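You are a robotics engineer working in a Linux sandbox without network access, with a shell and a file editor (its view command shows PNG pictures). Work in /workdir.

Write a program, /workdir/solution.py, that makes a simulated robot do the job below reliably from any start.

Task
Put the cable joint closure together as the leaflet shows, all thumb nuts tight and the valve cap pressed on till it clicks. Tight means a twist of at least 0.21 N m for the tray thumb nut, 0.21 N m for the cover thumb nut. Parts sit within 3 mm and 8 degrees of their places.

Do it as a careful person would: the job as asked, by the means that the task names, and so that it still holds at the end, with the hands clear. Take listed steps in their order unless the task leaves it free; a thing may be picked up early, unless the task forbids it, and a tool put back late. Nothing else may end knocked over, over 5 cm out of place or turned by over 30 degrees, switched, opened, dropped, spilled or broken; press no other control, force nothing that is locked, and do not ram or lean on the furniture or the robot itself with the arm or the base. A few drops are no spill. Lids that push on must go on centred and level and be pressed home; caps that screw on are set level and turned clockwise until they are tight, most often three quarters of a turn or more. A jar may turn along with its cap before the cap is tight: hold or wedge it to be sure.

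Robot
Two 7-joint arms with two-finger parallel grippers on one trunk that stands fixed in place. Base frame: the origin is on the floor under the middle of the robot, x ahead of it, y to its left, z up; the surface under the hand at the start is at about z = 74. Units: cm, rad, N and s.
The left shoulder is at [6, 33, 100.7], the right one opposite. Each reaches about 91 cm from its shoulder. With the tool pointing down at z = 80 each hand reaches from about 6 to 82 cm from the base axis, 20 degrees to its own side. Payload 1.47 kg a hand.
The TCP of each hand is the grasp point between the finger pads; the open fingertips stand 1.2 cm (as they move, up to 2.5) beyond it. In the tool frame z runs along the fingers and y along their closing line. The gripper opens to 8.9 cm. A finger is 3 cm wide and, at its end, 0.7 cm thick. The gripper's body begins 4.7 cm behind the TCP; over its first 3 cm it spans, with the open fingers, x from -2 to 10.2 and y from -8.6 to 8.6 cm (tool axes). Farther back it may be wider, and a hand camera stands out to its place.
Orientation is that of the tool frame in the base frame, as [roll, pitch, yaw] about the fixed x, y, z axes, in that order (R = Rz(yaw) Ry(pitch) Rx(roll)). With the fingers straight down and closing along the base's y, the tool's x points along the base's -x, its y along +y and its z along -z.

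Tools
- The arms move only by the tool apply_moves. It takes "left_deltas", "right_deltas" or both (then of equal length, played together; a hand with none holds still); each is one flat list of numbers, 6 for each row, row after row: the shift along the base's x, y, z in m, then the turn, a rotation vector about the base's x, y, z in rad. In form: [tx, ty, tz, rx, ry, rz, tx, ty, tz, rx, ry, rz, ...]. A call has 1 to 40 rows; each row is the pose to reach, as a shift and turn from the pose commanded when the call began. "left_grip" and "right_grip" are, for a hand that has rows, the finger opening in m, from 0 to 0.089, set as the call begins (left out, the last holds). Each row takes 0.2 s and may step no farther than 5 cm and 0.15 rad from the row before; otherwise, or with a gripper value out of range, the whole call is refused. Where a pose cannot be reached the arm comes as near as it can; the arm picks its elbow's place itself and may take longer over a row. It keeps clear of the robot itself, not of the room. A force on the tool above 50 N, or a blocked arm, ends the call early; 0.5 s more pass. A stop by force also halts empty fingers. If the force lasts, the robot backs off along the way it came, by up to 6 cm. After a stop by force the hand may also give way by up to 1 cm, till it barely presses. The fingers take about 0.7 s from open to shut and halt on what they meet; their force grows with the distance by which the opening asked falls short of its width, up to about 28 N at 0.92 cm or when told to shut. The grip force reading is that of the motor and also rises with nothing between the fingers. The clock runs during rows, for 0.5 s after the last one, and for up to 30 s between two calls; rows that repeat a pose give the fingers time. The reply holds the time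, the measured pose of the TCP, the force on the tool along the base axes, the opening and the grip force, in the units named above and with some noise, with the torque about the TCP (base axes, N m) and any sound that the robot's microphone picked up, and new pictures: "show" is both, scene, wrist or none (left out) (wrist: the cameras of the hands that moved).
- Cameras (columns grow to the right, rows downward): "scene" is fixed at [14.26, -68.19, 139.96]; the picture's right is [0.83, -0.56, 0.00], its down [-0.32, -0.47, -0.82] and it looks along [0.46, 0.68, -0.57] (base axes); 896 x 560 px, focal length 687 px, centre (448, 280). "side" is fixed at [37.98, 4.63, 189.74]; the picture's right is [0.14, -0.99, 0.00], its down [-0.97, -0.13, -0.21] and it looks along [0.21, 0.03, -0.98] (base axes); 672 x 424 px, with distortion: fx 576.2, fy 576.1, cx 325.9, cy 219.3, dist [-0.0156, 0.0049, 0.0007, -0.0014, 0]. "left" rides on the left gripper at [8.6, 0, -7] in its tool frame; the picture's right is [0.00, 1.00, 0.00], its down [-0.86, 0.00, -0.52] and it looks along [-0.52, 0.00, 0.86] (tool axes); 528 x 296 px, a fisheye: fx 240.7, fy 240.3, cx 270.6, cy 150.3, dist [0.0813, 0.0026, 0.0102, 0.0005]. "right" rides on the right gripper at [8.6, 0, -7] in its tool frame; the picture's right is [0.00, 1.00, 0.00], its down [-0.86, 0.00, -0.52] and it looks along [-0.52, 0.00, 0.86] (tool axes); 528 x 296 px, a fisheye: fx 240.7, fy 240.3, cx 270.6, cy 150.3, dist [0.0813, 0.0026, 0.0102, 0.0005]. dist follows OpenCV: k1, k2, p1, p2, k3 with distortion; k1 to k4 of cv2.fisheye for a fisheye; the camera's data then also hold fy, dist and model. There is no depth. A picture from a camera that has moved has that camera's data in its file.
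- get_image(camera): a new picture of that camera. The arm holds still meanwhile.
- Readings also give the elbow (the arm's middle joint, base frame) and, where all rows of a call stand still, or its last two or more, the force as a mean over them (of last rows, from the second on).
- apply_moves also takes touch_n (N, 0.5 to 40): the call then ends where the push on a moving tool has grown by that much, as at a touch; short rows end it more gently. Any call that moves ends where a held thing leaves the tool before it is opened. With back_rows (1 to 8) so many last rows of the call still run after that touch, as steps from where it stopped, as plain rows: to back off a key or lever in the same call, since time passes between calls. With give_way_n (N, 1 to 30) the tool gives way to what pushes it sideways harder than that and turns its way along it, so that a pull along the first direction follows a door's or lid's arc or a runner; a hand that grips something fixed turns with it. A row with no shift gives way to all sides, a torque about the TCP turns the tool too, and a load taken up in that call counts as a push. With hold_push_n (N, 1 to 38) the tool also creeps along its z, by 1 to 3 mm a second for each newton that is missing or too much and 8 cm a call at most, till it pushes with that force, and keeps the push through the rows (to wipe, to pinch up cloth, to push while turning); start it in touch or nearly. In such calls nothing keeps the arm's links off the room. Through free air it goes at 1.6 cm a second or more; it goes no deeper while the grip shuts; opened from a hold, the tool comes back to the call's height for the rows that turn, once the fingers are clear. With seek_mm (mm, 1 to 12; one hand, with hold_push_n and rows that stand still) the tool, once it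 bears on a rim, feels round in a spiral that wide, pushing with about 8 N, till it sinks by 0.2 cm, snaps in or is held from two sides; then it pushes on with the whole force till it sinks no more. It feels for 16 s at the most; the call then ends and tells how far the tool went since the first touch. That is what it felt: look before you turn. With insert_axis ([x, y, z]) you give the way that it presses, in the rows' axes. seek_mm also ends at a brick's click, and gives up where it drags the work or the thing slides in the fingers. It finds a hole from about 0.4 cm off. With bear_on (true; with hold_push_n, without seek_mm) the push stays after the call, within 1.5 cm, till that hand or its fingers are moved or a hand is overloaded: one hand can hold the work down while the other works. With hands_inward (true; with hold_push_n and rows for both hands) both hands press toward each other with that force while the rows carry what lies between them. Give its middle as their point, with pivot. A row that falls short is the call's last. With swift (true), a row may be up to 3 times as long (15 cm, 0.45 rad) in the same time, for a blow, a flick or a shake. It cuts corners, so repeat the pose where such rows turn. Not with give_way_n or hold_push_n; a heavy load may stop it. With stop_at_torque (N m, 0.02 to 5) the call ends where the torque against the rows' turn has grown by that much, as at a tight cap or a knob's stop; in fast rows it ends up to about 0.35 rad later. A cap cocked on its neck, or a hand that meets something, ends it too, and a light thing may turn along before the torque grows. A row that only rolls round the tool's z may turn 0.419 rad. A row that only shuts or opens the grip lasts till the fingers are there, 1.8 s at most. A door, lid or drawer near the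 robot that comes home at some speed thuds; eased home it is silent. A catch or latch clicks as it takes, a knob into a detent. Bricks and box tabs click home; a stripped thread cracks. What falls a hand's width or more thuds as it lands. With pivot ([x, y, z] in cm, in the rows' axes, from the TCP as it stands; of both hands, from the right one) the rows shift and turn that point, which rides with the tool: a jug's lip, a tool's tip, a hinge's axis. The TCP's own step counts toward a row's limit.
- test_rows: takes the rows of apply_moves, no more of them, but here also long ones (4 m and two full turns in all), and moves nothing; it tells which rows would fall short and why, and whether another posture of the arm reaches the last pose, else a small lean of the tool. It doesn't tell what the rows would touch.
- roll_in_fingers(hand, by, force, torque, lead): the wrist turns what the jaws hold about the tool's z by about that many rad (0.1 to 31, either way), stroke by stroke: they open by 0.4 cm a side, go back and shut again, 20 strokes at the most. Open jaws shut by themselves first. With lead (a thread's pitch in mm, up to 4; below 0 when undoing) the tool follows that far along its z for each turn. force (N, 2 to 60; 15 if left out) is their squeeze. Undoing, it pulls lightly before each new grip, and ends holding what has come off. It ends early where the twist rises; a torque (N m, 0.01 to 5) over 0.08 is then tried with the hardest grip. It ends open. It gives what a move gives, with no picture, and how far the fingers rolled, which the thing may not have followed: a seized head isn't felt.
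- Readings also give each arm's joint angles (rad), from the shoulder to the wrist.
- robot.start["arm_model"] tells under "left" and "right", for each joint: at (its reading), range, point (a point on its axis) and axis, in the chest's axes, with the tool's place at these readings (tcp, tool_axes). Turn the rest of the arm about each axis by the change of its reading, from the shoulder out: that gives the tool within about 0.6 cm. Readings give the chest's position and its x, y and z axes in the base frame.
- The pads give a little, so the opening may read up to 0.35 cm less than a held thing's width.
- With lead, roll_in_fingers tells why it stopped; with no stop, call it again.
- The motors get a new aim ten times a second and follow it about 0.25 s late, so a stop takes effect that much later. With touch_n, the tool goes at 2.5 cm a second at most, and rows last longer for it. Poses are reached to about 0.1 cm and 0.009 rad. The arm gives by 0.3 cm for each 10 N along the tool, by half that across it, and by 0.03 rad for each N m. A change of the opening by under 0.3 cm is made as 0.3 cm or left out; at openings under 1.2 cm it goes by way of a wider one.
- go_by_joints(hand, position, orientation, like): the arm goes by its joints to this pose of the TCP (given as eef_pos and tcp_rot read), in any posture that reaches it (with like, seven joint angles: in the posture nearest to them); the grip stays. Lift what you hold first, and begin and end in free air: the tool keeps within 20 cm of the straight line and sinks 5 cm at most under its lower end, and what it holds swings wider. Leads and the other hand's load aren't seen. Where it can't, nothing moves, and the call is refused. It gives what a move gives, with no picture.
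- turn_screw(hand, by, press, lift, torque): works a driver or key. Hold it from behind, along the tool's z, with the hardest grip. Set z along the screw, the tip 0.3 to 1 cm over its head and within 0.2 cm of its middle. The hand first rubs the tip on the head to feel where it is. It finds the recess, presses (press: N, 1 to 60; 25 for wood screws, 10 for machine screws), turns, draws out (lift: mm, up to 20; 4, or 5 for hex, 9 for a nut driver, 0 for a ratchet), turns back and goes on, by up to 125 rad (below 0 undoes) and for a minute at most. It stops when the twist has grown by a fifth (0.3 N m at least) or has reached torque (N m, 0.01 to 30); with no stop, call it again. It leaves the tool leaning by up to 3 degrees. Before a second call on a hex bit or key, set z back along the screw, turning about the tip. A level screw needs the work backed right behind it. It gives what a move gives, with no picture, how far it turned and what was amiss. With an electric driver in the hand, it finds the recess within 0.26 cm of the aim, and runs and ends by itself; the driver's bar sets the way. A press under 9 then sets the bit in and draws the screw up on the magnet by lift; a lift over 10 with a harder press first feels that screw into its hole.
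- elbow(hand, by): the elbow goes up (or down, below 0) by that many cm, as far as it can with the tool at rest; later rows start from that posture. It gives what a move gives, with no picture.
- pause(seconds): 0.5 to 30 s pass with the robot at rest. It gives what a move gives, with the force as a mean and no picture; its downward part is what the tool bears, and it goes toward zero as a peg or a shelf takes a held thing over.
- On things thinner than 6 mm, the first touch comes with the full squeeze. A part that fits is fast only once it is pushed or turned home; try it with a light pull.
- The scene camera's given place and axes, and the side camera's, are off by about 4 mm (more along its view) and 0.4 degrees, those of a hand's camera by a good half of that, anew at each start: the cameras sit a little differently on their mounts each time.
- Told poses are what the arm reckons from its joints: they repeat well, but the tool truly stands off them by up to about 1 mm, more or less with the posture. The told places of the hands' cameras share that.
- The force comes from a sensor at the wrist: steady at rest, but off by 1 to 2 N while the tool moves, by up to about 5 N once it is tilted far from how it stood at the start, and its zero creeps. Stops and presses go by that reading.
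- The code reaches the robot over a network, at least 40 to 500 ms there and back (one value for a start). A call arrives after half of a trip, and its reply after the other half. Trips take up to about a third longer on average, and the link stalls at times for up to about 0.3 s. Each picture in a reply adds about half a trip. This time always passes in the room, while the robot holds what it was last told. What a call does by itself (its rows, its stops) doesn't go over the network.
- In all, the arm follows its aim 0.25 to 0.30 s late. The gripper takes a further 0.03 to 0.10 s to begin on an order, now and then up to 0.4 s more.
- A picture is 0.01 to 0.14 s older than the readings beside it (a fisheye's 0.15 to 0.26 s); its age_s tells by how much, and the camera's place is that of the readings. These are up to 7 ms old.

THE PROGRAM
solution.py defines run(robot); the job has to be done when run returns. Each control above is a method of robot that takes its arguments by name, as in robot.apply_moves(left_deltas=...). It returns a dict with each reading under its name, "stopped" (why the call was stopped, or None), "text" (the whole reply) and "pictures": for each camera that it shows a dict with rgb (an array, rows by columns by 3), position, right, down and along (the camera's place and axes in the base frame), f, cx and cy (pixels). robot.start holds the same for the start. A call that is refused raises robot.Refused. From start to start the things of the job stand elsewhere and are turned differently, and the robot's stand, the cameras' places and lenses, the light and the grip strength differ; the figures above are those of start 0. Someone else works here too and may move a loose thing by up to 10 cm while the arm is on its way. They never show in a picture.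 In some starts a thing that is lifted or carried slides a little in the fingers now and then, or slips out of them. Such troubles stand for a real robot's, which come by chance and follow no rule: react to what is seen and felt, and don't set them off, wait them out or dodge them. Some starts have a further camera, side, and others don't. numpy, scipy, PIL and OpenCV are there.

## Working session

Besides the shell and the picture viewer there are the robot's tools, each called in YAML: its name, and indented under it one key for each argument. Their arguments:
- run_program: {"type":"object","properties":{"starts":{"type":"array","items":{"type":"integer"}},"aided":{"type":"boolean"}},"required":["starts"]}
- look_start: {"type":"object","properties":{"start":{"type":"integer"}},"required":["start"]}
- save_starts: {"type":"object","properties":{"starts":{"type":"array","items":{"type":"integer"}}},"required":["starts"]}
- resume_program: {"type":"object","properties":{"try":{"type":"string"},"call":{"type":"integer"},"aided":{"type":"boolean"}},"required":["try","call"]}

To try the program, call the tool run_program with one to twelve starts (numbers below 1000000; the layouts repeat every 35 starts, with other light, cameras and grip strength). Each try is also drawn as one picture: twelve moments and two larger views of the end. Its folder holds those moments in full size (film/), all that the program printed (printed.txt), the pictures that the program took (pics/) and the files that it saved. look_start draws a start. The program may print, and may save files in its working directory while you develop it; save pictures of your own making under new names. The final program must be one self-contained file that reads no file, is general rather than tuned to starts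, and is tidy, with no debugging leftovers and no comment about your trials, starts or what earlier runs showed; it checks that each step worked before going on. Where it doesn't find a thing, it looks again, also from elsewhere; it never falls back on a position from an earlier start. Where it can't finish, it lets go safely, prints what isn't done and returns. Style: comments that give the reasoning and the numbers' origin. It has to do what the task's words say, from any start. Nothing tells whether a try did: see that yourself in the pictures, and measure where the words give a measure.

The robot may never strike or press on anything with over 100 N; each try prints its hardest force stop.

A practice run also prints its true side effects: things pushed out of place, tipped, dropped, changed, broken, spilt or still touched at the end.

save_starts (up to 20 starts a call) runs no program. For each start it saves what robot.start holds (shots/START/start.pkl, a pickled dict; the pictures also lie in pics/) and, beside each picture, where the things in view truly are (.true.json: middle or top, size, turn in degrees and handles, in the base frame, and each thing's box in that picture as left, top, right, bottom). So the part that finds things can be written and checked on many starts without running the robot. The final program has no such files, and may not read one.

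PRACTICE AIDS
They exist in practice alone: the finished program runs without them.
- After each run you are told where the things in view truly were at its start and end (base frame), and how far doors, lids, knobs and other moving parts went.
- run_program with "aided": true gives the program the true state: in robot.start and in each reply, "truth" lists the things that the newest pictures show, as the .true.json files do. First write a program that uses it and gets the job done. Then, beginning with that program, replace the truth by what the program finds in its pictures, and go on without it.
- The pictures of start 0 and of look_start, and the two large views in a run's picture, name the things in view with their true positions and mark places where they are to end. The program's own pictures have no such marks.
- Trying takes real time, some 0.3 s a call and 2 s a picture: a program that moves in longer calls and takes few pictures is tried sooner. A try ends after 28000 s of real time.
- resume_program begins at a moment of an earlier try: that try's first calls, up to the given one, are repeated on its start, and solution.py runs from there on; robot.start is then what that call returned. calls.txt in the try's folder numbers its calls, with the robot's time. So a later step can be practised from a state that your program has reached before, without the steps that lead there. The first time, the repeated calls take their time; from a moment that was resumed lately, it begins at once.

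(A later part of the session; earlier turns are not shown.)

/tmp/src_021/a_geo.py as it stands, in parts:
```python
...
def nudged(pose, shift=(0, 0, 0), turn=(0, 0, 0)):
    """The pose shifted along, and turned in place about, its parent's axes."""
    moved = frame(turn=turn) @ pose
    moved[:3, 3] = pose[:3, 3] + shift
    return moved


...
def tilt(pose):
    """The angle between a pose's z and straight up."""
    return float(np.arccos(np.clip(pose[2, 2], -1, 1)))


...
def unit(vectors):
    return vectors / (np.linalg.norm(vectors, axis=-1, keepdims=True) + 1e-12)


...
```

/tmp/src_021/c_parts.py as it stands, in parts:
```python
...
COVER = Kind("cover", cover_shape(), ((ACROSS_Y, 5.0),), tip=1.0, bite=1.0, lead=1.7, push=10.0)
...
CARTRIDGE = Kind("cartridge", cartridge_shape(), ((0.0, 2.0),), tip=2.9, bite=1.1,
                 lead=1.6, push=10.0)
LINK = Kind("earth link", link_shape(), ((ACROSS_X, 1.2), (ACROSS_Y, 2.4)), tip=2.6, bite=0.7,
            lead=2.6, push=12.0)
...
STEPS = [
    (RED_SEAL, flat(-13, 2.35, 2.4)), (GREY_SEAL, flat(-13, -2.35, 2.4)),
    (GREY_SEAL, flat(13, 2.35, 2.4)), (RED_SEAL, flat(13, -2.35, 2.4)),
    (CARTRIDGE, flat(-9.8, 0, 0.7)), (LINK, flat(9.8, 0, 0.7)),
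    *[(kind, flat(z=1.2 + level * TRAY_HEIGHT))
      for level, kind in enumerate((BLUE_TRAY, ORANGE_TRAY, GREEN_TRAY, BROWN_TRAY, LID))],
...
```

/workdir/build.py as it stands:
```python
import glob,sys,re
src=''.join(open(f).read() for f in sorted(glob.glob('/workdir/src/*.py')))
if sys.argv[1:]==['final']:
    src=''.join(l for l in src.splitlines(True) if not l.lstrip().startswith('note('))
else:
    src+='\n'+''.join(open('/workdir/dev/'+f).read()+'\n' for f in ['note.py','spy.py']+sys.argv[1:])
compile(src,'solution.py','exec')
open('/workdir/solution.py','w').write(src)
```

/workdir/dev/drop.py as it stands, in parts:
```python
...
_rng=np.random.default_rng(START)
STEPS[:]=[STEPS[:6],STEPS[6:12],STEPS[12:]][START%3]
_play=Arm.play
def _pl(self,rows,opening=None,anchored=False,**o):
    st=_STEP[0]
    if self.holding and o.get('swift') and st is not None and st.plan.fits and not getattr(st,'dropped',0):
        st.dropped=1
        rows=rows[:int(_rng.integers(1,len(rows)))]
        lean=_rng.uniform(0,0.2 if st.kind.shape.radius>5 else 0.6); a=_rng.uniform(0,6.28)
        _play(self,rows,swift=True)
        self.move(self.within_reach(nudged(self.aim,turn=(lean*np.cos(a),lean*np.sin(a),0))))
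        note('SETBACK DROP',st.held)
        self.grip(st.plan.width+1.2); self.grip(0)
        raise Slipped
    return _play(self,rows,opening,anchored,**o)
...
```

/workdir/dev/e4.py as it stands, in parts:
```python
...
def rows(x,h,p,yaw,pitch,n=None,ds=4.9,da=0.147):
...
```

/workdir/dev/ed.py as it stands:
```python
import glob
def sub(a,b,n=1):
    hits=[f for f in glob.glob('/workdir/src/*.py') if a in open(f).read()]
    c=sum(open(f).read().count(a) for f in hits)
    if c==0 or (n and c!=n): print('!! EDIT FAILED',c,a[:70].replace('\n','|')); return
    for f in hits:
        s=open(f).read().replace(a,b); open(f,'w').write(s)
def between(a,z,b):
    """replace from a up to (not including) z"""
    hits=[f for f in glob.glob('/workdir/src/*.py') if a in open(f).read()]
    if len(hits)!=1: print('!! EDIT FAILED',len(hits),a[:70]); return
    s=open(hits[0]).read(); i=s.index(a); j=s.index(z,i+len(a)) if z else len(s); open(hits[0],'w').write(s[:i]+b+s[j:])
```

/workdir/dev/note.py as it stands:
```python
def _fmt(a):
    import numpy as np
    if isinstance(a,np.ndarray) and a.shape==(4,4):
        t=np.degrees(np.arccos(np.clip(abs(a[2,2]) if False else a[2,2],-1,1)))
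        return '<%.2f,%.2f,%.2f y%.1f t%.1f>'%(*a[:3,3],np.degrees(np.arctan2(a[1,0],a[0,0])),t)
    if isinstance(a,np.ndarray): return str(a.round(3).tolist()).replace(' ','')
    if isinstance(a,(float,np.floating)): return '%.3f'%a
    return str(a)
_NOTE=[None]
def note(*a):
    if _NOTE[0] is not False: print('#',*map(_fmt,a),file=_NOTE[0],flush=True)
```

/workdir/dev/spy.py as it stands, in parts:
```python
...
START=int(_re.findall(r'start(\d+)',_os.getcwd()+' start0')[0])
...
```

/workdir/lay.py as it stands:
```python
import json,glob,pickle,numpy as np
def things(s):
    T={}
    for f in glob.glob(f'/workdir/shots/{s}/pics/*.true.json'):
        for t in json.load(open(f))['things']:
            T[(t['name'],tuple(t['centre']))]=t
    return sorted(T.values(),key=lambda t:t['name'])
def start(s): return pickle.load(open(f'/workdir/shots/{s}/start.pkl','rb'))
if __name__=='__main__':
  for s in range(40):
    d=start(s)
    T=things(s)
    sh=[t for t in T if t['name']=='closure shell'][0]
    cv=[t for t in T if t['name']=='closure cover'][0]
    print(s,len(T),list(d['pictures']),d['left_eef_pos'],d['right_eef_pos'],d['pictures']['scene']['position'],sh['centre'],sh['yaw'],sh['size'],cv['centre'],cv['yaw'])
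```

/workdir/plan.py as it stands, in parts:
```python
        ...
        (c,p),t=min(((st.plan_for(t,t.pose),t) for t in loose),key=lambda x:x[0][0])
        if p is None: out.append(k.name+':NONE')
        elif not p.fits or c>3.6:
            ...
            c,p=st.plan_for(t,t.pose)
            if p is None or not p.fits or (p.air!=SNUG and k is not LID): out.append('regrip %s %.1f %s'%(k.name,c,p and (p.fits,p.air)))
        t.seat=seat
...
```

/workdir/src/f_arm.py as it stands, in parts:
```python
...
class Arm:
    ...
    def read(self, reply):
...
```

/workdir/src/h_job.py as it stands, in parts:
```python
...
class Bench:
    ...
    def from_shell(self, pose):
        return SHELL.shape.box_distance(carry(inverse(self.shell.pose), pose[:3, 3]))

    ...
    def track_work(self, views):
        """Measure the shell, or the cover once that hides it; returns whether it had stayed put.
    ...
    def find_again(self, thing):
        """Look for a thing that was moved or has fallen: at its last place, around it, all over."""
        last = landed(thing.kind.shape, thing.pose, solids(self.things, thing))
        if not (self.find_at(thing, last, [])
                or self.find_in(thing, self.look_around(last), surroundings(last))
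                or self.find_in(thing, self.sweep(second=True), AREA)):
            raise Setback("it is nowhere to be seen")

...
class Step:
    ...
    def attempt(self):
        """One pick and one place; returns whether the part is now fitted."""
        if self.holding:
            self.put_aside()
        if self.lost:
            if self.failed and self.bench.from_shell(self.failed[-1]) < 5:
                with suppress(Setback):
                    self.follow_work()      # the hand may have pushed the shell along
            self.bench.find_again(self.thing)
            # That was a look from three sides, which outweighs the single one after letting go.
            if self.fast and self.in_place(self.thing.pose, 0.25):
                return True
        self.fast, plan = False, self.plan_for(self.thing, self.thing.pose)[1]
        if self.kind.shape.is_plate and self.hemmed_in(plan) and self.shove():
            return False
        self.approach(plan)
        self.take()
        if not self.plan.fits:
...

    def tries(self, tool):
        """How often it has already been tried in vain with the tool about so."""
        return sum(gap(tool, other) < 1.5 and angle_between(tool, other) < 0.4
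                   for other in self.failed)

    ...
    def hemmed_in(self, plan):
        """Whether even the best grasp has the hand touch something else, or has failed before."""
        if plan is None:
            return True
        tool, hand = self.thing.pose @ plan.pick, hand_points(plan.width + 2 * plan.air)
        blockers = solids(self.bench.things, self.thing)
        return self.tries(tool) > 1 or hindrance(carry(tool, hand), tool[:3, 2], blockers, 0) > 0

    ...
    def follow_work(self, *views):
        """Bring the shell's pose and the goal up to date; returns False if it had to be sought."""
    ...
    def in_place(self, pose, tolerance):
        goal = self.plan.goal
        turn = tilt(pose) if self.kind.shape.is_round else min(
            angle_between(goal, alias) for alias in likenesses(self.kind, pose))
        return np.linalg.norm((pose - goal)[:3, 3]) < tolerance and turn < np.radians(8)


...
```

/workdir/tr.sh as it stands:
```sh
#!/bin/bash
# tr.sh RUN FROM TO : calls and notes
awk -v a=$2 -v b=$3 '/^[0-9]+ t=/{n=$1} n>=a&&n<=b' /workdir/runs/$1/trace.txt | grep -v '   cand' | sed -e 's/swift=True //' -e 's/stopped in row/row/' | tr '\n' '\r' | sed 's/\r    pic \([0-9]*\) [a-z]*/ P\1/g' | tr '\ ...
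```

```bash
cd /workdir && ./tr.sh 023_start384 1 20 | cut -c1-250 | grep -v cand | head -30; cat > /tmp/ed7.py <<'EOF'
exec(open('/workdir/dev/ed.py').read())
sub('''            if self.failed and self.bench.from_shell(self.failed[-1]) < 5:
                with suppress(Setback):
                    self.follow_work()      # the hand may have pushed the shell along
            self.bench.find_again(self.thing)
''','''            self.look_again()
''')
sub('''    def tries(self, tool):''','''    def look_again(self):
        """Find the part afresh; and first the shell, if the hand may have pushed that along."""
        if self.failed and self.bench.from_shell(self.failed[-1]) < 5 and self.kind is not COVER:
            with suppress(Setback):
                self.bench.track_work([])
        self.bench.find_again(self.thing)

    def tries(self, tool):''')
sub('''        goal = self.plan.goal
        turn = tilt(pose)''','''        goal = self.target
        turn = tilt(pose)''')
EOF
python3 /tmp/ed7.py && python3 build.py resume.py
```

```text
1 t=345.5 right_grip=0.089 right=15x[-0.01,-0.04,1.47,0.0,0.0,3.08] -> p=[55.95,-6.93,90.44] F=[0.4,0.0,0.4] Tz=0.01 w=8.88 g=0.0 q=[1.0,0.4,-0.6,1.7,0.3,1.1,1.9] P1
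2 t=348.7 right_grip=0.089 right=12x[-0.0,0.01,0.01,0.0,-0.0,2.1] -> p=[55.94,-6.89,90.49] F=[0.4,0.0,0.0] Tz=0.01 w=8.88 g=0.1 q=[0.7,0.4,-0.3,1.7,0.1,1.0,-0.1] P2
3 t=351.8 right_grip=0.089 right=12x[-0.0,-0.0,-0.0,-0.0,0.0,2.1] -> p=[55.92,-6.89,90.52] F=[0.6,0.1,0.1] Tz=0.02 w=8.88 g=0.1 q=[0.5,0.4,0.0,1.7,-0.0,1.0,-2.1] P3
# close 0.908 <58.23,-9.41,77.90 y90.1 t133.3>
# found again blue tray <58.23,-9.41,77.90 y90.1 t133.3>
# SHOVE 11.217 right <54.18,-12.12,78.22 y90.1 t180.0> [3.235,0.006,0.0] <59.71,-9.41,77.95 y90.1 t90.0>
4 t=371.3 right_grip=0.0 right=8x[-1.75,-5.23,-4.27,0.0,0.0,-1.01] -> p=[54.16,-12.1,86.18] F=[0.3,0.2,0.3] Tz=0.0 w=0.0 g=22.7 q=[0.5,0.3,-0.1,2.0,0.0,0.9,-1.2] P4
5 t=375.7 touch_n=4.0 right=18x[0.01,-0.01,-7.99,0.0,-0.0,0.0] -> p=[54.18,-12.15,78.24] F=[0.5,0.2,0.7] Tz=0.01 w=0.0 g=23.6 q=[0.5,0.5,-0.1,2.0,0.1,0.7,-1.2]
6 t=377.9 touch_n=4.0 right=8x[3.24,0.02,-0.01,0.0,-0.0,0.0] -> p=[57.41,-12.1,78.19] F=[-0.2,0.1,0.2] Tz=0.02 w=0.0 g=22.3 q=[0.5,0.5,-0.1,1.9,0.1,0.7,-1.2]
7 t=378.8 right=1x[-0.7,-0.0,0.0,0.0,-0.0,-0.0] -> p=[56.7,-12.12,78.25] F=[0.2,0.2,0.6] Tz=0.0 w=0.0 g=22.7 q=[0.5,0.5,-0.1,1.9,0.1,0.7,-1.2]
8 t=380.3 right=4x[0.0,0.0,8.0,0.0,-0.0,0.0] -> p=[56.68,-12.15,86.17] F=[0.4,0.1,-0.1] Tz=0.0 w=0.0 g=23.1 q=[0.5,0.4,-0.1,1.9,0.1,0.9,-1.2]
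Traceback (most recent call last):
  File "solution.py", line 2174, in run
    try: _run(robot)
         ~~~~^^^^^^^
  File "solution.py", line 2111, in run
    Step(bench, *todo[0]).run()
    ~~~~~~~~~~~~~~~~~~~~~~~~~^^
  File "solution.py", line 1747, in run
    if self.attempt():
       ~~~~~~~~~~~~^^
  File "solution.py", line 1770, in attempt
    self.follow_work()      # the hand may have pushed the shell along
    ~~~~~~~~~~~~~~~~^^
  File "solution.py", line 1933, in follow_work
    relative = inverse(self.bench.shell.pose) @ self.plan.goal
                                                ^^^^^^^^^^^^^^
AttributeError: 'NoneType' object has no attribute 'goal'
```

resume_program:
  try: "022_start384"
  call: 119

```text
start 384: the program ran to its end; ended at 385 s after 16 calls; force stops 0; side effects: none; picture: runs/024_start384/film.png
truly, at the start (base frame, cm): closure shell middle [56.0, -9.0, 77.7], turned -90.0 degrees; cable seal middle [73.4, 1.6, 75.7], turned 8.0 degrees; blanking seal middle [42.0, -17.1, 75.7], turned -66.0 degrees; blanking seal middle [83.0, -37.5, 75.7], turned -138.0 degrees; cable seal middle [42.1, -10.1, 75.7], turned -149.0 degrees; desiccant cartridge middle [33.4, -25.4, 76.3], turned -9.0 degrees; earth link middle [71.5, -19.4, 76.0], turned -57.0 degrees; splice tray middle [45.0, -40.1, 74.5], turned -171.0 degrees; splice tray middle [72.5, -31.5, 74.5], turned 87.0 degrees; splice tray middle [57.1, -48.5, 74.5], turned -92.0 degrees; splice tray middle [52.2, -29.0, 74.5], turned -166.0 degrees; tray lid middle [78.3, -48.2, 75.2], turned -34.0 degrees; closure cover middle [43.8, 25.2, 76.1], turned -1.0 degrees; tray thumb nut middle [62.7, 18.9, 74.8], turned 16.0 degrees; cover thumb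 nut middle [68.2, -8.7, 74.8], turned -126.0 degrees; cover thumb nut middle [38.9, -3.6, 74.8], turned 73.0 degrees
truly, at the end (base frame, cm): closure shell middle [56.0, -9.0, 77.7], turned -90.0 degrees; cable seal middle [58.4, -22.1, 78.1], turned 90.0 degrees; blanking seal middle [58.3, 4.0, 78.1], turned -90.0 degrees; blanking seal middle [53.8, -22.1, 78.1], turned 90.0 degrees; cable seal middle [53.7, 4.0, 78.1], turned -90.0 degrees; desiccant cartridge middle [56.0, 0.8, 77.1], turned 21.0 degrees; earth link middle [56.1, -18.8, 76.8], turned -90.0 degrees; splice tray middle [56.1, -8.9, 75.7], turned -90.0 degrees; splice tray middle [72.5, -31.5, 74.5], turned 87.0 degrees; splice tray middle [57.1, -48.5, 74.5], turned -92.0 degrees; splice tray middle [52.2, -29.0, 74.5], turned -166.0 degrees; tray lid middle [78.3, -48.2, 75.2], turned -34.0 degrees; closure cover middle [43.8, 25.2, 76.1], turned -1.0 degrees; tray thumb nut middle [62.7, 18.9, 74.8], turned 16.0 degrees; cover thumb nut middle [68.2, -8.7, 74.8], turned -126.0 degrees; cover thumb nut middle [38.9, -3.6, 74.8], turned 73.0 degrees
```

```bash
cd /workdir && ./tr.sh 024_start384 1 20 | cut -c1-220 | grep -v cand | head -50; ls runs/024_start384 runs/024_start384/film
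```

```text
1 t=345.3 right_grip=0.089 right=15x[-0.06,0.12,1.49,-0.01,0.0,3.09] -> p=[55.89,-6.93,90.52] F=[0.6,0.4,0.3] Tz=0.01 w=8.84 g=0.0 q=[1.0,0.4,-0.6,1.7,0.3,1.1,1.9] P1
2 t=348.5 right_grip=0.089 right=12x[0.01,0.01,-0.01,0.0,-0.0,2.1] -> p=[55.9,-6.92,90.52] F=[0.4,0.2,0.2] Tz=0.01 w=8.84 g=0.1 q=[0.7,0.4,-0.3,1.8,0.1,1.0,-0.1] P2
3 t=351.6 right_grip=0.089 right=12x[0.01,0.01,-0.01,-0.0,0.0,2.1] -> p=[55.89,-6.88,90.52] F=[0.4,0.2,0.1] Tz=0.0 w=8.84 g=0.2 q=[0.5,0.4,0.0,1.8,-0.0,1.0,-2.1] P3
# close 0.908 <55.99,-6.98,80.51 y90.9 t2.2>
# found again blue tray <55.99,-6.98,80.51 y90.9 t2.2>
# PLAN blue tray 0.000 right True 0.700 <55.99,-6.98,80.51 y90.9 t2.2> <56.00,-7.03,82.89 y90.9 t177.8> <55.94,-8.99,77.54 y90.1 t179.7> 5.400 <55.95,-9.03,75.16 y90.1 t0.3>
4 t=360.2 right_grip=0.068 right=8x[0.11,-0.51,2.39,0.03,0.02,-1.0] -> p=[56.04,-7.38,92.88] F=[0.5,0.0,0.2] Tz=0.0 w=6.77 g=0.0 q=[0.5,0.3,-0.1,1.7,0.1,1.1,-1.2] P4
# track blue tray 0.891 <55.99,-6.98,80.51 y91.0 t2.2> [0.001,-0.004,0.0]
5 t=364.1 touch_n=6 right=5x[-0.03,0.24,-6.79,-0.0,-0.0,0.0] -> p=[55.96,-7.21,86.07] F=[0.4,0.3,0.1] Tz=0.01 w=6.77 g=0.0 q=[0.6,0.4,-0.1,1.8,0.1,0.9,-1.2] P5
# track blue tray 0.881 <56.00,-6.98,80.51 y90.9 t2.2> [0.009,-0.002,0.0]
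# track blue tray 0.933 <55.99,-7.01,80.44 y90.9 t2.0> [-0.004,-0.026,-0.075]
6 t=366.5 touch_n=4 right=8x[0.01,0.11,-3.27,-0.0,-0.0,0.0] -> p=[55.99,-7.04,82.77] F=[0.6,-0.3,0.8] Tz=0.01 w=6.77 g=0.1 q=[0.6,0.5,-0.1,1.8,0.1,0.8,-1.2]
7 t=368.1 right_grip=0.0 right=1x[0.0,0.0,0.0,-0.0,-0.0,0.0] -> p=[55.97,-7.04,82.85] F=[0.6,0.1,0.2] Tz=0.01 w=5.41 g=27.7 q=[0.6,0.5,-0.1,1.8,0.1,0.8,-1.2]
# gripped 0.010 [-0.032,0.014,0.036]
8 t=368.9 right=1x[0.0,0.0,1.2,-0.0,-0.0,0.0] -> p=[55.93,-7.08,83.95] F=[0.4,0.2,-0.6] Tz=0.02 w=5.41 g=27.4 q=[0.6,0.4,-0.1,1.8,0.1,0.9,-1.2]
# load 0.700
9 t=370.0 right=2x[0.02,0.01,2.82,0.0,-0.0,-0.0] -> p=[56.01,-7.02,86.83] F=[0.7,0.0,-0.6] Tz=0.01 w=5.41 g=27.1 q=[0.6,0.4,-0.1,1.8,0.1,0.9,-1.2]
# load 0.700
10 t=371.6 right=5x[-0.05,0.01,2.18,-0.04,-0.01,-0.02] -> p=[55.98,-7.03,88.99] F=[0.7,0.0,-0.3] Tz=0.0 w=5.41 g=27.6 q=[0.6,0.4,-0.1,1.8,0.0,1.0,-1.1] P6
# inhand blue tray -0.027 [0.088,-0.026,-0.354] 0.032 0.580 0.636 0.714
# track shell 0.858 <55.99,-9.00,74.01 y-89.8 t0.2> [0.031,0.037,0.05]
11 t=373.3 right=4x[0.02,-1.9,-5.17,0.0,0.0,0.0] -> p=[55.99,-8.89,83.79] F=[0.5,0.2,-0.1] Tz=0.01 w=5.41 g=27.8 q=[0.6,0.4,-0.1,1.9,0.1,0.8,-1.2]
12 t=376.9 touch_n=4.0 right=15x[-0.0,-0.01,-6.49,0.0,0.0,-0.0] -> p=[56.04,-8.91,77.46] F=[-0.2,-0.5,2.1] Tz=0.03 w=5.41 g=27.8 q=[0.5,0.5,-0.1,1.9,0.1,0.7,-1.2]
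# touch blue tray [0.063,0.018,-0.166]
13 t=379.1 hold_push_n=6.0 right=8x[0.0,0.0,0.0,0.0,0.0,0.0] -> p=[56.05,-8.91,77.46] F=[-0.7,0.2,5.4] Tz=-0.03 w=5.41 g=27.6 q=[0.5,0.5,-0.1,1.9,0.1,0.7,-1.2]
# pressed blue tray [0.082,0.014,-0.166] [-0.7,0.2,5.4]
14 t=380.6 right_grip=0.06 right=1x[0.0,0.0,0.0,0.0,0.0,0.0] -> p=[56.02,-8.92,77.46] F=[0.3,0.1,0.3] Tz=0.01 w=5.97 g=0.0 q=[0.5,0.5,-0.1,1.9,0.1,0.7,-1.2]
15 t=382.2 right=5x[-0.04,0.02,7.0,0.0,0.0,0.0] -> p=[55.95,-8.91,84.14] F=[0.7,0.1,0.2] Tz=0.0 w=5.97 g=0.0 q=[0.5,0.4,-0.1,1.9,0.0,0.9,-1.2] P7
# track shell 0.839 <55.99,-9.04,73.97 y-89.9 t0.2> [0.001,-0.04,-0.045]
# seated blue tray 0.898 [0.028,0.062,-0.135] [0.001,0.001,0.001]
16 t=385.1 right=10x[-11.95,-41.09,13.86,0.01,0.0,-1.58] -> p=[43.99,-50.07,97.99] F=[0.7,0.1,-0.1] Tz=0.01 w=5.97 g=0.0 q=[0.1,-0.2,-0.5,2.2,-0.1,1.1,-0.3]
# END 385.100 38.721
runs/024_start384:
calls.txt
film
film.png
log.pks
pics
printed.txt
solution.py
trace.txt

runs/024_start384/film:
00_338s.png
01_338s.png
02_360s.png
03_360s.png
04_360s.png
05_360s.png
06_381s.png
07_381s.png
08_381s.png
09_381s.png
10_385s.png
11_385s.png
```

```bash
cd /workdir; head -3 runs/023_start384/calls.txt; tail -3 runs/023_start384/calls.txt
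```

```text
1 1.4 s elbow
2 4.7 s apply_moves
3 8.5 s apply_moves
125 377.9 s apply_moves
126 378.8 s apply_moves
127 380.3 s apply_moves
```

resume_program:
  try: "022_start384"
  call: 120

```text
start 384: the program ran to its end; ended at 386 s after 16 calls; force stops 0; side effects: none; picture: runs/025_start384/film.png
truly, at the start (base frame, cm): closure shell middle [56.0, -9.0, 77.7], turned -90.0 degrees; cable seal middle [73.4, 1.6, 75.7], turned 8.0 degrees; blanking seal middle [42.0, -17.1, 75.7], turned -66.0 degrees; blanking seal middle [83.0, -37.5, 75.7], turned -138.0 degrees; cable seal middle [42.1, -10.1, 75.7], turned -149.0 degrees; desiccant cartridge middle [33.4, -25.4, 76.3], turned -9.0 degrees; earth link middle [71.5, -19.4, 76.0], turned -57.0 degrees; splice tray middle [45.0, -40.1, 74.5], turned -171.0 degrees; splice tray middle [72.5, -31.5, 74.5], turned 87.0 degrees; splice tray middle [57.1, -48.5, 74.5], turned -92.0 degrees; splice tray middle [52.2, -29.0, 74.5], turned -166.0 degrees; tray lid middle [78.3, -48.2, 75.2], turned -34.0 degrees; closure cover middle [43.8, 25.2, 76.1], turned -1.0 degrees; tray thumb nut middle [62.7, 18.9, 74.8], turned 16.0 degrees; cover thumb nut middle [68.2, -8.7, 74.8], turned -126.0 degrees; cover thumb nut middle [38.9, -3.6, 74.8], turned 73.0 degrees
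truly, at the end (base frame, cm): closure shell middle [56.0, -9.0, 77.7], turned -90.0 degrees; cable seal middle [58.4, -22.1, 78.1], turned 90.0 degrees; blanking seal middle [58.3, 4.0, 78.1], turned -90.0 degrees; blanking seal middle [53.8, -22.1, 78.1], turned 90.0 degrees; cable seal middle [53.7, 4.0, 78.1], turned -90.0 degrees; desiccant cartridge middle [56.1, 0.8, 77.1], turned 21.0 degrees; earth link middle [56.1, -18.8, 76.8], turned -90.0 degrees; splice tray middle [56.1, -9.0, 75.7], turned -90.0 degrees; splice tray middle [72.5, -31.5, 74.5], turned 87.0 degrees; splice tray middle [57.1, -48.5, 74.5], turned -92.0 degrees; splice tray middle [52.2, -29.0, 74.5], turned -166.0 degrees; tray lid middle [78.3, -48.2, 75.2], turned -34.0 degrees; closure cover middle [43.8, 25.2, 76.1], turned -1.0 degrees; tray thumb nut middle [62.7, 18.9, 74.8], turned 16.0 degrees; cover thumb nut middle [68.2, -8.7, 74.8], turned -126.0 degrees; cover thumb nut middle [38.9, -3.6, 74.8], turned 73.0 degrees
```

```bash
cd /workdir && python3 - <<'EOF'
s=open('plan.py').read()
s=s.replace("        if p is None: out.append(k.name+':NONE')","        st.thing=t\n        if k.shape.is_plate and st.hemmed_in(p): out.append('**HEMMED '+k.name)\n        if p is None: out.append(k.name+':NONE')")
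s=s.replace("            if p is None or not p.fits or (p.air","            if st.hemmed_in(p): out.append('**HEMMED-IN-SEAT '+k.name)\n            if p is None or not p.fits or (p.air")
open('plan.py','w').write(s)
EOF
export OMP_NUM_THREADS=1; (timeout 560 python3 plan.py 0 > /tmp/p0.txt 2>&1 &  timeout 560 python3 plan.py 1 > /tmp/p1.txt 2>&1; wait); cat /tmp/p0.txt /tmp/p1.txt | grep -v '^#' | sort | cut -c1-200 | head -50
```

```text
00 17s tray th:4.2S15(r0.6) cover t:3.1S15(r3.0)
01 14s
02 13s
03 13s blankin:8.1S27skew(r1.3)
04 21s brown t:4.9F15(r0.1) tray th:3.5S15(r1.2) cover t:3.2S15(r1.7)
05 19s cartrid:4.4S30(r3.0) tray th:4.2S30(r3.0) cover t:2.9S0(r3.0)
06 14s
07 22s cover t:3.3S15(r1.4)
08 18s cover t:4.3S30(r1.6)
09 16s cover t:2.9S0(r3.0)
10 14s
11 17s cover t:4.5S30(r2.1)
12 17s blankin:7.6S23skew(r1.9) cover t:2.5S0(r1.2)
13 15s tray th:3.2S15(r3.0)
14 19s blankin:4.8S30(r1.9) cartrid:6.1S45(r3.0)
15 19s cover t:3.2S15(r1.0)
16 13s
17 11s
18 18s cover t:3.6S15(r0.8)
19 13s
20 12s
21 13s earth l:3.7S15(r2.1)
22 17s cover t:3.3S15(r1.4)
23 11s
24 18s earth l:4.1S15(r2.4) cover t:3.2S15(r1.9)
25 16s earth l:5.2S30(r3.0)
26 15s cable s:4.9S30(r1.7) tray th:3.2S15(r1.3)
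27 13s
28 13s
29 17s cover t:3.1S15(r1.3)
30 12s
31 14s cover t:2.9S0(r3.0)
32 11s
33 12s
34 17s blankin:5.4S30(r1.4) cover t:3.2S15(r1.3)
```

```bash
cd /workdir && python3 - <<'EOF'
s=open('dev/drop.py').read()
s=s.replace("STEPS[:]=[STEPS[:6],STEPS[6:12],STEPS[12:]][START%3]","STEPS[:]=STEPS[4:12]")
s=s.replace("st.plan.fits and not getattr","st.plan.fits and st.kind not in (CARTRIDGE,LINK) and not getattr")
s=s.replace("        rows=rows[:int(_rng.integers(1,len(rows)))]\n","        d=_rng.uniform(1,11); back=unit((self.aim-rows[-1])[:3,3]*(1,1,0))*d\n")
s=s.replace("nudged(self.aim,turn=(lean*np.cos(a),lean*np.sin(a),0))","nudged(self.aim,back,(lean*np.cos(a),lean*np.sin(a),_rng.uniform(-.02,.02)*d))")
open('dev/drop2.py','w').write(s)
EOF
python3 build.py drop2.py
```

```text
(no output)
```

run_program:
  starts: [385,386,387,388,390,391,392,393]
  aided: true

```text
start 385: the program ran to its end; ended at 1452 s after 443 calls; force stops 1, the hardest at 50 N; side effects: none; picture: runs/026_start385/film.png
truly, at the start (base frame, cm): closure shell middle [58.8, 13.0, 77.7], turned -89.0 degrees; cable seal middle [39.9, 24.2, 75.7], turned 11.0 degrees; blanking seal middle [73.6, -10.0, 75.7], turned 50.0 degrees; blanking seal middle [72.3, 18.6, 75.7], turned 164.0 degrees; cable seal middle [70.7, 9.1, 75.7], turned -159.0 degrees; desiccant cartridge middle [39.1, 1.0, 76.3], turned -39.0 degrees; earth link middle [75.1, -40.1, 76.0], turned -135.0 degrees; splice tray middle [56.0, -19.4, 74.5], turned -7.0 degrees; splice tray middle [72.6, -18.7, 74.5], turned -4.0 degrees; splice tray middle [62.3, -35.9, 74.5], turned -178.0 degrees; splice tray middle [58.5, -10.5, 74.5], turned 1.0 degrees; tray lid middle [83.2, -27.8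, 75.2], turned 6.0 degrees; closure cover middle [56.2, 45.1, 76.1], turned -6.0 degrees; tray thumb nut middle [84.2, 36.3, 74.8], turned 105.0 degrees; cover thumb nut middle [46.6, 12.6, 74.8], turned -43.0 degrees; cover thumb nut middle [79.6, 42.0, 74.8], turned -49.0 degrees
truly, at the end (base frame, cm): closure shell middle [58.4, 12.9, 77.7], turned -92.0 degrees; cable seal middle [39.9, 24.2, 75.7], turned 11.0 degrees; blanking seal middle [73.6, -10.0, 75.7], turned 50.0 degrees; blanking seal middle [72.3, 18.6, 75.7], turned 164.0 degrees; cable seal middle [70.7, 9.1, 75.7], turned -159.0 degrees; desiccant cartridge middle [58.7, 22.6, 77.1], turned -41.0 degrees; earth link middle [58.0, 3.0, 76.8], turned -92.0 degrees; splice tray middle [58.3, 12.9, 75.7], turned -92.0 degrees; splice tray middle [58.3, 12.9, 76.7], turned 88.0 degrees; splice tray middle [58.3, 12.8, 77.7], turned 89.0 degrees; splice tray middle [58.3, 12.8, 78.7], turned 89.0 degrees; tray lid middle [58.4, 12.8, 79.4], turned -91.0 degrees; closure cover middle [56.2, 45.1, 76.1], turned -6.0 degrees; tray thumb nut middle [54.5, 6.3, 79.4], turned 36.0 degrees; cover thumb nut middle [47.7, 12.3, 74.8], turned -11.0 degrees; cover thumb nut middle [79.6, 42.0, 74.8], turned -49.0 degrees

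start 386: the program ran to its end; ended at 912 s after 273 calls; force stops 0; side effects: none; picture: runs/026_start386/film.png
truly, at the start (base frame, cm): closure shell middle [56.0, -4.0, 77.7], turned -90.0 degrees; cable seal middle [70.5, -15.1, 75.7], turned -48.0 degrees; blanking seal middle [72.1, 0.0, 75.7], turned -81.0 degrees; blanking seal middle [66.1, -24.2, 75.7], turned 46.0 degrees; cable seal middle [44.5, 4.0, 75.7], turned -171.0 degrees; desiccant cartridge middle [49.6, -49.2, 76.3], turned -20.0 degrees; earth link middle [67.2, -1.4, 76.0], turned -162.0 degrees; splice tray middle [37.8, -37.2, 74.5], turned 4.0 degrees; splice tray middle [67.0, -32.2, 74.5], turned 8.0 degrees; splice tray middle [69.9, -52.3, 74.5], turned 172.0 degrees; splice tray middle [39.2, -17.8, 74.5], turned 171.0 degrees; tray lid middle [74.5, -41.5, 75.2], turned -2.0 degrees; closure cover middle [58.6, 33.7, 76.1], turned 11.0 degrees; tray thumb nut middle [69.8, 14.0, 74.8], turned -11.0 degrees; cover thumb nut middle [44.3, 12.7, 74.8], turned 141.0 degrees; cover thumb nut middle [35.5, 7.4, 74.8], turned -21.0 degrees
truly, at the end (base frame, cm): closure shell middle [56.0, -4.0, 77.7], turned -90.0 degrees; cable seal middle [70.5, -15.1, 75.7], turned -48.0 degrees; blanking seal middle [72.1, 0.0, 75.7], turned -81.0 degrees; blanking seal middle [66.1, -24.2, 75.7], turned 46.0 degrees; cable seal middle [44.5, 4.0, 75.7], turned -171.0 degrees; desiccant cartridge middle [56.1, 5.8, 77.1], turned 40.0 degrees; earth link middle [55.9, -13.7, 76.8], turned 90.0 degrees; splice tray middle [56.1, -4.0, 75.7], turned 90.0 degrees; splice tray middle [56.0, -4.0, 76.7], turned 90.0 degrees; splice tray middle [56.1, -3.9, 77.7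], turned -90.0 degrees; splice tray middle [56.1, -3.9, 78.7], turned -90.0 degrees; tray lid middle [55.9, -3.9, 79.4], turned 90.0 degrees; closure cover middle [58.6, 33.7, 76.1], turned 11.0 degrees; tray thumb nut middle [59.9, -6.2, 77.4], turned 88.0 degrees; cover thumb nut middle [44.3, 12.7, 74.8], turned 141.0 degrees; cover thumb nut middle [35.5, 7.4, 74.8], turned -21.0 degrees

start 387: the program ran to its end; ended at 1356 s after 371 calls; force stops 0; side effects: none; picture: runs/026_start387/film.png
truly, at the start (base frame, cm): closure shell middle [55.9, -4.4, 77.7], turned -90.0 degrees; cable seal middle [57.8, 18.3, 75.7], turned -178.0 degrees; blanking seal middle [70.0, 9.0, 75.7], turned 157.0 degrees; blanking seal middle [64.9, 13.0, 75.7], turned -105.0 degrees; cable seal middle [33.3, 5.3, 75.7], turned 145.0 degrees; desiccant cartridge middle [62.4, -27.4, 76.3], turned -69.0 degrees; earth link middle [68.4, -18.6, 76.0], turned 153.0 degrees; splice tray middle [53.5, -37.7, 74.5], turned 25.0 degrees; splice tray middle [70.5, -34.0, 74.5], turned -2.0 degrees; splice tray middle [39.3, -48.1, 74.5], turned -109.0 degrees; splice tray middle [49.4, -25.6, 74.5], turned 13.0 degrees; tray lid middle [79.5, -43.1, 75.2], turned -8.0 degrees; closure cover middle [64.0, 30.8, 76.1], turned -6.0 degrees; tray thumb nut middle [72.5, -9.0, 74.8], turned -163.0 degrees; cover thumb nut middle [40.1, -5.9, 74.8], turned 162.0 degrees; cover thumb nut middle [67.9, 2.4, 74.8], turned 78.0 degrees
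truly, at the end (base frame, cm): closure shell middle [55.2, -4.6, 77.7], turned -94.0 degrees; cable seal middle [57.8, 18.3, 75.7], turned -178.0 degrees; blanking seal middle [70.0, 9.0, 75.7], turned 157.0 degrees; blanking seal middle [64.9, 13.0, 75.7], turned -105.0 degrees; cable seal middle [33.3, 5.2, 75.7], turned 145.0 degrees; desiccant cartridge middle [55.8, 5.2, 77.1], turned -44.0 degrees; earth link middle [54.6, -14.4, 76.8], turned 84.0 degrees; splice tray middle [55.3, -4.6, 75.7], turned 86.0 degrees; splice tray middle [55.3, -4.6, 76.7], turned 86.0 degrees; splice tray middle [55.3, -4.7, 77.7], turned -94.0 degrees; splice tray middle [55.3, -4.6, 78.7], turned -94.0 degrees; tray lid middle [55.3, -4.6, 79.4], turned -94.0 degrees; closure cover middle [64.0, 30.8, 76.1], turned -6.0 degrees; tray thumb nut middle [55.2, -4.6, 80.9], turned 16.0 degrees; cover thumb nut middle [40.1, -5.9, 74.8], turned 162.0 degrees; cover thumb nut middle [67.9, 2.4, 74.8], turned 78.0 degrees

start 388: the program ran to its end; ended at 858 s after 251 calls; force stops 0; side effects: none; picture: runs/026_start388/film.png
truly, at the start (base frame, cm): closure shell middle [56.0, 6.0, 77.7], turned -90.0 degrees; cable seal middle [35.4, 23.6, 75.7], turned 54.0 degrees; blanking seal middle [86.3, -19.8, 75.7], turned -15.0 degrees; blanking seal middle [43.2, 2.1, 75.7], turned -86.0 degrees; cable seal middle [40.7, 17.7, 75.7], turned 126.0 degrees; desiccant cartridge middle [49.9, -11.5, 76.3], turned 123.0 degrees; earth link middle [55.4, -16.8, 76.0], turned 10.0 degrees; splice tray middle [42.9, -23.8, 74.5], turned -5.0 degrees; splice tray middle [71.2, -23.9, 74.5], turned -6.0 degrees; splice tray middle [45.2, -38.3, 74.5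], turned 21.0 degrees; splice tray middle [38.5, -8.3, 74.5], turned 122.0 degrees; tray lid middle [70.4, -37.6, 75.2], turned 21.0 degrees; closure cover middle [61.5, 39.5, 76.1], turned 0.0 degrees; tray thumb nut middle [71.5, 20.6, 74.8], turned -136.0 degrees; cover thumb nut middle [39.0, 31.0, 74.8], turned -22.0 degrees; cover thumb nut middle [68.6, 11.5, 74.8], turned 40.0 degrees
truly, at the end (base frame, cm): closure shell middle [56.0, 6.0, 77.7], turned -90.0 degrees; cable seal middle [35.4, 23.6, 75.7], turned 54.0 degrees; blanking seal middle [86.3, -19.8, 75.7], turned -15.0 degrees; blanking seal middle [43.2, 2.1, 75.7], turned -86.0 degrees; cable seal middle [40.7, 17.7, 75.7], turned 126.0 degrees; desiccant cartridge middle [56.0, 15.8, 77.1], turned 123.0 degrees; earth link middle [56.1, -3.8, 76.8], turned -90.0 degrees; splice tray middle [56.0, 5.9, 75.7], turned -90.0 degrees; splice tray middle [56.1, 5.9, 76.7], turned 90.0 degrees; splice tray middle [30.2, 8.2, 81.0], turned 121.0 degrees; splice tray middle [38.5, -8.4, 74.5], turned 122.0 degrees; tray lid middle [70.4, -37.6, 75.2], turned 21.0 degrees; closure cover middle [61.5, 39.5, 76.1], turned 0.0 degrees; tray thumb nut middle [71.5, 20.6, 74.8], turned -136.0 degrees; cover thumb nut middle [39.0, 31.0, 74.8], turned -22.0 degrees; cover thumb nut middle [68.6, 11.5, 74.8], turned 40.0 degrees

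start 390: the program ran to its end; ended at 1077 s after 333 calls; force stops 0; side effects: none; picture: runs/026_start390/film.png
truly, at the start (base frame, cm): closure shell middle [56.8, 14.3, 77.7], turned -91.0 degrees; cable seal middle [67.6, 41.0, 75.7], turned -142.0 degrees; blanking seal middle [38.8, 16.0, 75.7], turned 157.0 degrees; blanking seal middle [69.1, 15.2, 75.7], turned 46.0 degrees; cable seal middle [77.8, 28.5, 75.7], turned -170.0 degrees; desiccant cartridge middle [86.7, -33.5, 76.3], turned 108.0 degrees; earth link middle [67.9, -13.2, 76.0], turned -56.0 degrees; splice tray middle [39.0, 4.5, 74.5], turned -74.0 degrees; splice tray middle [59.5, -38.1, 74.5], turned -165.0 degrees; splice tray middle [54.6, -28.1, 74.5], turned -6.0 degrees; splice tray middle [31.5, -16.4, 74.5], turned -7.0 degrees; tray lid middle [71.8, -26.0, 75.2], turned 10.0 degrees; closure cover middle [42.6, 44.6, 76.1], turned -167.0 degrees; tray thumb nut middle [85.0, 38.5, 74.8], turned 64.0 degrees; cover thumb nut middle [41.7, 22.2, 74.8], turned -114.0 degrees; cover thumb nut middle [31.6, 22.7, 74.8], turned -47.0 degrees
truly, at the end (base frame, cm): closure shell middle [57.1, 14.2, 77.7], turned -91.0 degrees; cable seal middle [67.6, 41.0, 75.7], turned -142.0 degrees; blanking seal middle [38.8, 16.0, 75.7], turned 157.0 degrees; blanking seal middle [69.1, 15.2, 75.7], turned 46.0 degrees; cable seal middle [77.8, 28.5, 75.7], turned -170.0 degrees; desiccant cartridge middle [57.1, 23.9, 77.1], turned 77.0 degrees; earth link middle [56.9, 4.5, 76.8], turned -91.0 degrees; splice tray middle [57.1, 14.2, 75.7], turned -91.0 degrees; splice tray middle [57.1, 14.2, 76.7], turned -91.0 degrees; splice tray middle [57.1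, 14.2, 77.7], turned 89.0 degrees; splice tray middle [57.1, 14.1, 78.7], turned -91.0 degrees; tray lid middle [57.1, 14.2, 79.4], turned 89.0 degrees; closure cover middle [42.6, 44.6, 76.1], turned -167.0 degrees; tray thumb nut middle [53.5, 11.2, 76.2], turned 92.0 degrees; cover thumb nut middle [41.7, 22.2, 74.8], turned -114.0 degrees; cover thumb nut middle [31.6, 22.7, 74.8], turned -47.0 degrees

start 391: the program ran to its end; ended at 1046 s after 299 calls; force stops 0; side effects: none; picture: runs/026_start391/film.png
truly, at the start (base frame, cm): closure shell middle [56.0, 6.0, 77.7], turned -90.0 degrees; cable seal middle [68.0, 15.4, 75.7], turned -28.0 degrees; blanking seal middle [68.0, 9.5, 75.7], turned 177.0 degrees; blanking seal middle [57.1, 25.1, 75.7], turned 56.0 degrees; cable seal middle [52.3, 30.2, 75.7], turned -171.0 degrees; desiccant cartridge middle [76.4, -30.7, 76.3], turned -80.0 degrees; earth link middle [69.6, -11.1, 76.0], turned -147.0 degrees; splice tray middle [42.4, -20.8, 74.5], turned 1.0 degrees; splice tray middle [63.3, -22.3, 74.5], turned -17.0 degrees; splice tray middle [44.8, -40.2, 74.5], turned 5.0 degrees; splice tray middle [38.5, -7.3, 74.5], turned -68.0 degrees; tray lid middle [62.6, -34.8, 75.2], turned -7.0 degrees; closure cover middle [70.7, 41.7, 76.1], turned 4.0 degrees; tray thumb nut middle [68.7, 23.4, 74.8], turned -139.0 degrees; cover thumb nut middle [42.4, 8.1, 74.8], turned 84.0 degrees; cover thumb nut middle [33.9, 6.8, 74.8], turned 167.0 degrees
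truly, at the end (base frame, cm): closure shell middle [56.0, 6.0, 77.7], turned -90.0 degrees; cable seal middle [68.0, 15.4, 75.7], turned -28.0 degrees; blanking seal middle [68.0, 9.5, 75.7], turned 177.0 degrees; blanking seal middle [57.1, 25.1, 75.7], turned 56.0 degrees; cable seal middle [52.3, 30.2, 75.7], turned -171.0 degrees; desiccant cartridge middle [56.1, 15.9, 77.1], turned -20.0 degrees; earth link middle [56.0, -3.7, 76.8], turned -90.0 degrees; splice tray middle [55.9, 6.0, 75.7], turned 90.0 degrees; splice tray middle [56.1, 6.1, 76.7], turned 90.0 degrees; splice tray middle [56.0, 6.1, 77.7], turned 90.0 degrees; splice tray middle [34.2, -7.5, 81.0], turned -60.0 degrees; tray lid middle [62.6, -34.8, 75.2], turned -7.0 degrees; closure cover middle [70.7, 41.7, 76.1], turned 4.0 degrees; tray thumb nut middle [68.7, 23.4, 74.8], turned -139.0 degrees; cover thumb nut middle [41.5, 7.9, 74.8], turned 106.0 degrees; cover thumb nut middle [33.9, 6.8, 74.8], turned 167.0 degrees

start 392: the program ran to its end; ended at 125 s after 48 calls; force stops 0; side effects: none; picture: runs/026_start392/film.png
truly, at the start (base frame, cm): closure shell middle [54.7, -11.8, 77.7], turned -85.0 degrees; cable seal middle [36.3, 1.7, 75.7], turned -56.0 degrees; blanking seal middle [74.3, -16.3, 75.7], turned -108.0 degrees; blanking seal middle [67.3, 0.2, 75.7], turned 166.0 degrees; cable seal middle [68.3, -13.6, 75.7], turned 114.0 degrees; desiccant cartridge middle [32.4, -15.8, 76.3], turned -5.0 degrees; earth link middle [69.9, -26.4, 76.0], turned -52.0 degrees; splice tray middle [43.7, -41.7, 74.5], turned -14.0 degrees; splice tray middle [76.7, -36.9, 74.5], turned -3.0 degrees; splice tray middle [52.2, -52.4, 74.5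], turned 8.0 degrees; splice tray middle [56.3, -32.0, 74.5], turned -3.0 degrees; tray lid middle [74.0, -49.5, 75.2], turned -11.0 degrees; closure cover middle [54.5, 26.6, 76.1], turned -21.0 degrees; tray thumb nut middle [74.1, 13.8, 74.8], turned 85.0 degrees; cover thumb nut middle [66.4, 10.8, 74.8], turned 5.0 degrees; cover thumb nut middle [48.2, 10.0, 74.8], turned -24.0 degrees
truly, at the end (base frame, cm): closure shell middle [54.7, -11.8, 77.7], turned -85.0 degrees; cable seal middle [36.3, 1.7, 75.7], turned -56.0 degrees; blanking seal middle [74.3, -16.3, 75.7], turned -108.0 degrees; blanking seal middle [67.3, 0.2, 75.7], turned 166.0 degrees; cable seal middle [68.3, -13.6, 75.7], turned 114.0 degrees; desiccant cartridge middle [32.4, -15.8, 76.3], turned -5.0 degrees; earth link middle [69.9, -26.4, 76.0], turned -52.0 degrees; splice tray middle [43.7, -41.7, 74.5], turned -14.0 degrees; splice tray middle [76.7, -36.9, 74.5], turned -3.0 degrees; splice tray middle [52.2, -52.4, 74.5], turned 8.0 degrees; splice tray middle [56.3, -32.0, 74.5], turned -3.0 degrees; tray lid middle [74.0, -49.5, 75.2], turned -11.0 degrees; closure cover middle [54.5, 26.6, 76.1], turned -21.0 degrees; tray thumb nut middle [74.1, 13.8, 74.8], turned 85.0 degrees; cover thumb nut middle [66.4, 10.8, 74.8], turned 5.0 degrees; cover thumb nut middle [48.2, 10.0, 74.8], turned -24.0 degrees

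start 393: the program ran to its end; ended at 872 s after 254 calls; force stops 0; side effects: none; picture: runs/026_start393/film.png
truly, at the start (base frame, cm): closure shell middle [57.1, 11.9, 77.7], turned -90.0 degrees; cable seal middle [43.1, 16.3, 75.7], turned 72.0 degrees; blanking seal middle [66.1, -8.6, 75.7], turned 153.0 degrees; blanking seal middle [38.3, -6.2, 75.7], turned -88.0 degrees; cable seal middle [65.7, 46.3, 75.7], turned 104.0 degrees; desiccant cartridge middle [72.7, 7.1, 76.3], turned 13.0 degrees; earth link middle [54.8, -38.7, 76.0], turned -19.0 degrees; splice tray middle [55.6, -19.3, 74.5], turned -9.0 degrees; splice tray middle [82.4, -18.1, 74.5], turned 17.0 degrees; splice tray middle [50.9, -30.2, 74.5], turned -11.0 degrees; splice tray middle [54.1, -8.2, 74.5], turned -7.0 degrees; tray lid middle [73.3, -31.3, 75.2], turned 0.0 degrees; closure cover middle [45.1, 45.2, 76.1], turned -6.0 degrees; tray thumb nut middle [61.2, 32.3, 74.8], turned 98.0 degrees; cover thumb nut middle [86.4, 40.3, 74.8], turned 135.0 degrees; cover thumb nut middle [42.9, 22.1, 74.8], turned 75.0 degrees
truly, at the end (base frame, cm): closure shell middle [56.9, 11.8, 77.7], turned -91.0 degrees; cable seal middle [43.1, 16.3, 75.7], turned 72.0 degrees; blanking seal middle [66.1, -8.6, 75.7], turned 153.0 degrees; blanking seal middle [38.3, -6.2, 75.7], turned -88.0 degrees; cable seal middle [65.7, 46.3, 75.7], turned 104.0 degrees; desiccant cartridge middle [57.2, 21.6, 77.1], turned -15.0 degrees; earth link middle [56.6, 2.0, 76.8], turned -92.0 degrees; splice tray middle [57.0, 11.9, 75.7], turned 89.0 degrees; splice tray middle [56.8, 11.8, 76.7], turned 89.0 degrees; splice tray middle [56.9, 11.8, 77.7],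 turned 88.0 degrees; splice tray middle [56.9, 11.8, 78.7], turned -92.0 degrees; tray lid middle [57.0, 11.8, 79.4], turned 89.0 degrees; closure cover middle [45.1, 45.2, 76.1], turned -6.0 degrees; tray thumb nut middle [60.4, 22.0, 75.6], turned 131.0 degrees; cover thumb nut middle [86.4, 40.3, 74.8], turned 135.0 degrees; cover thumb nut middle [42.9, 22.1, 74.8], turned 75.0 degrees
```

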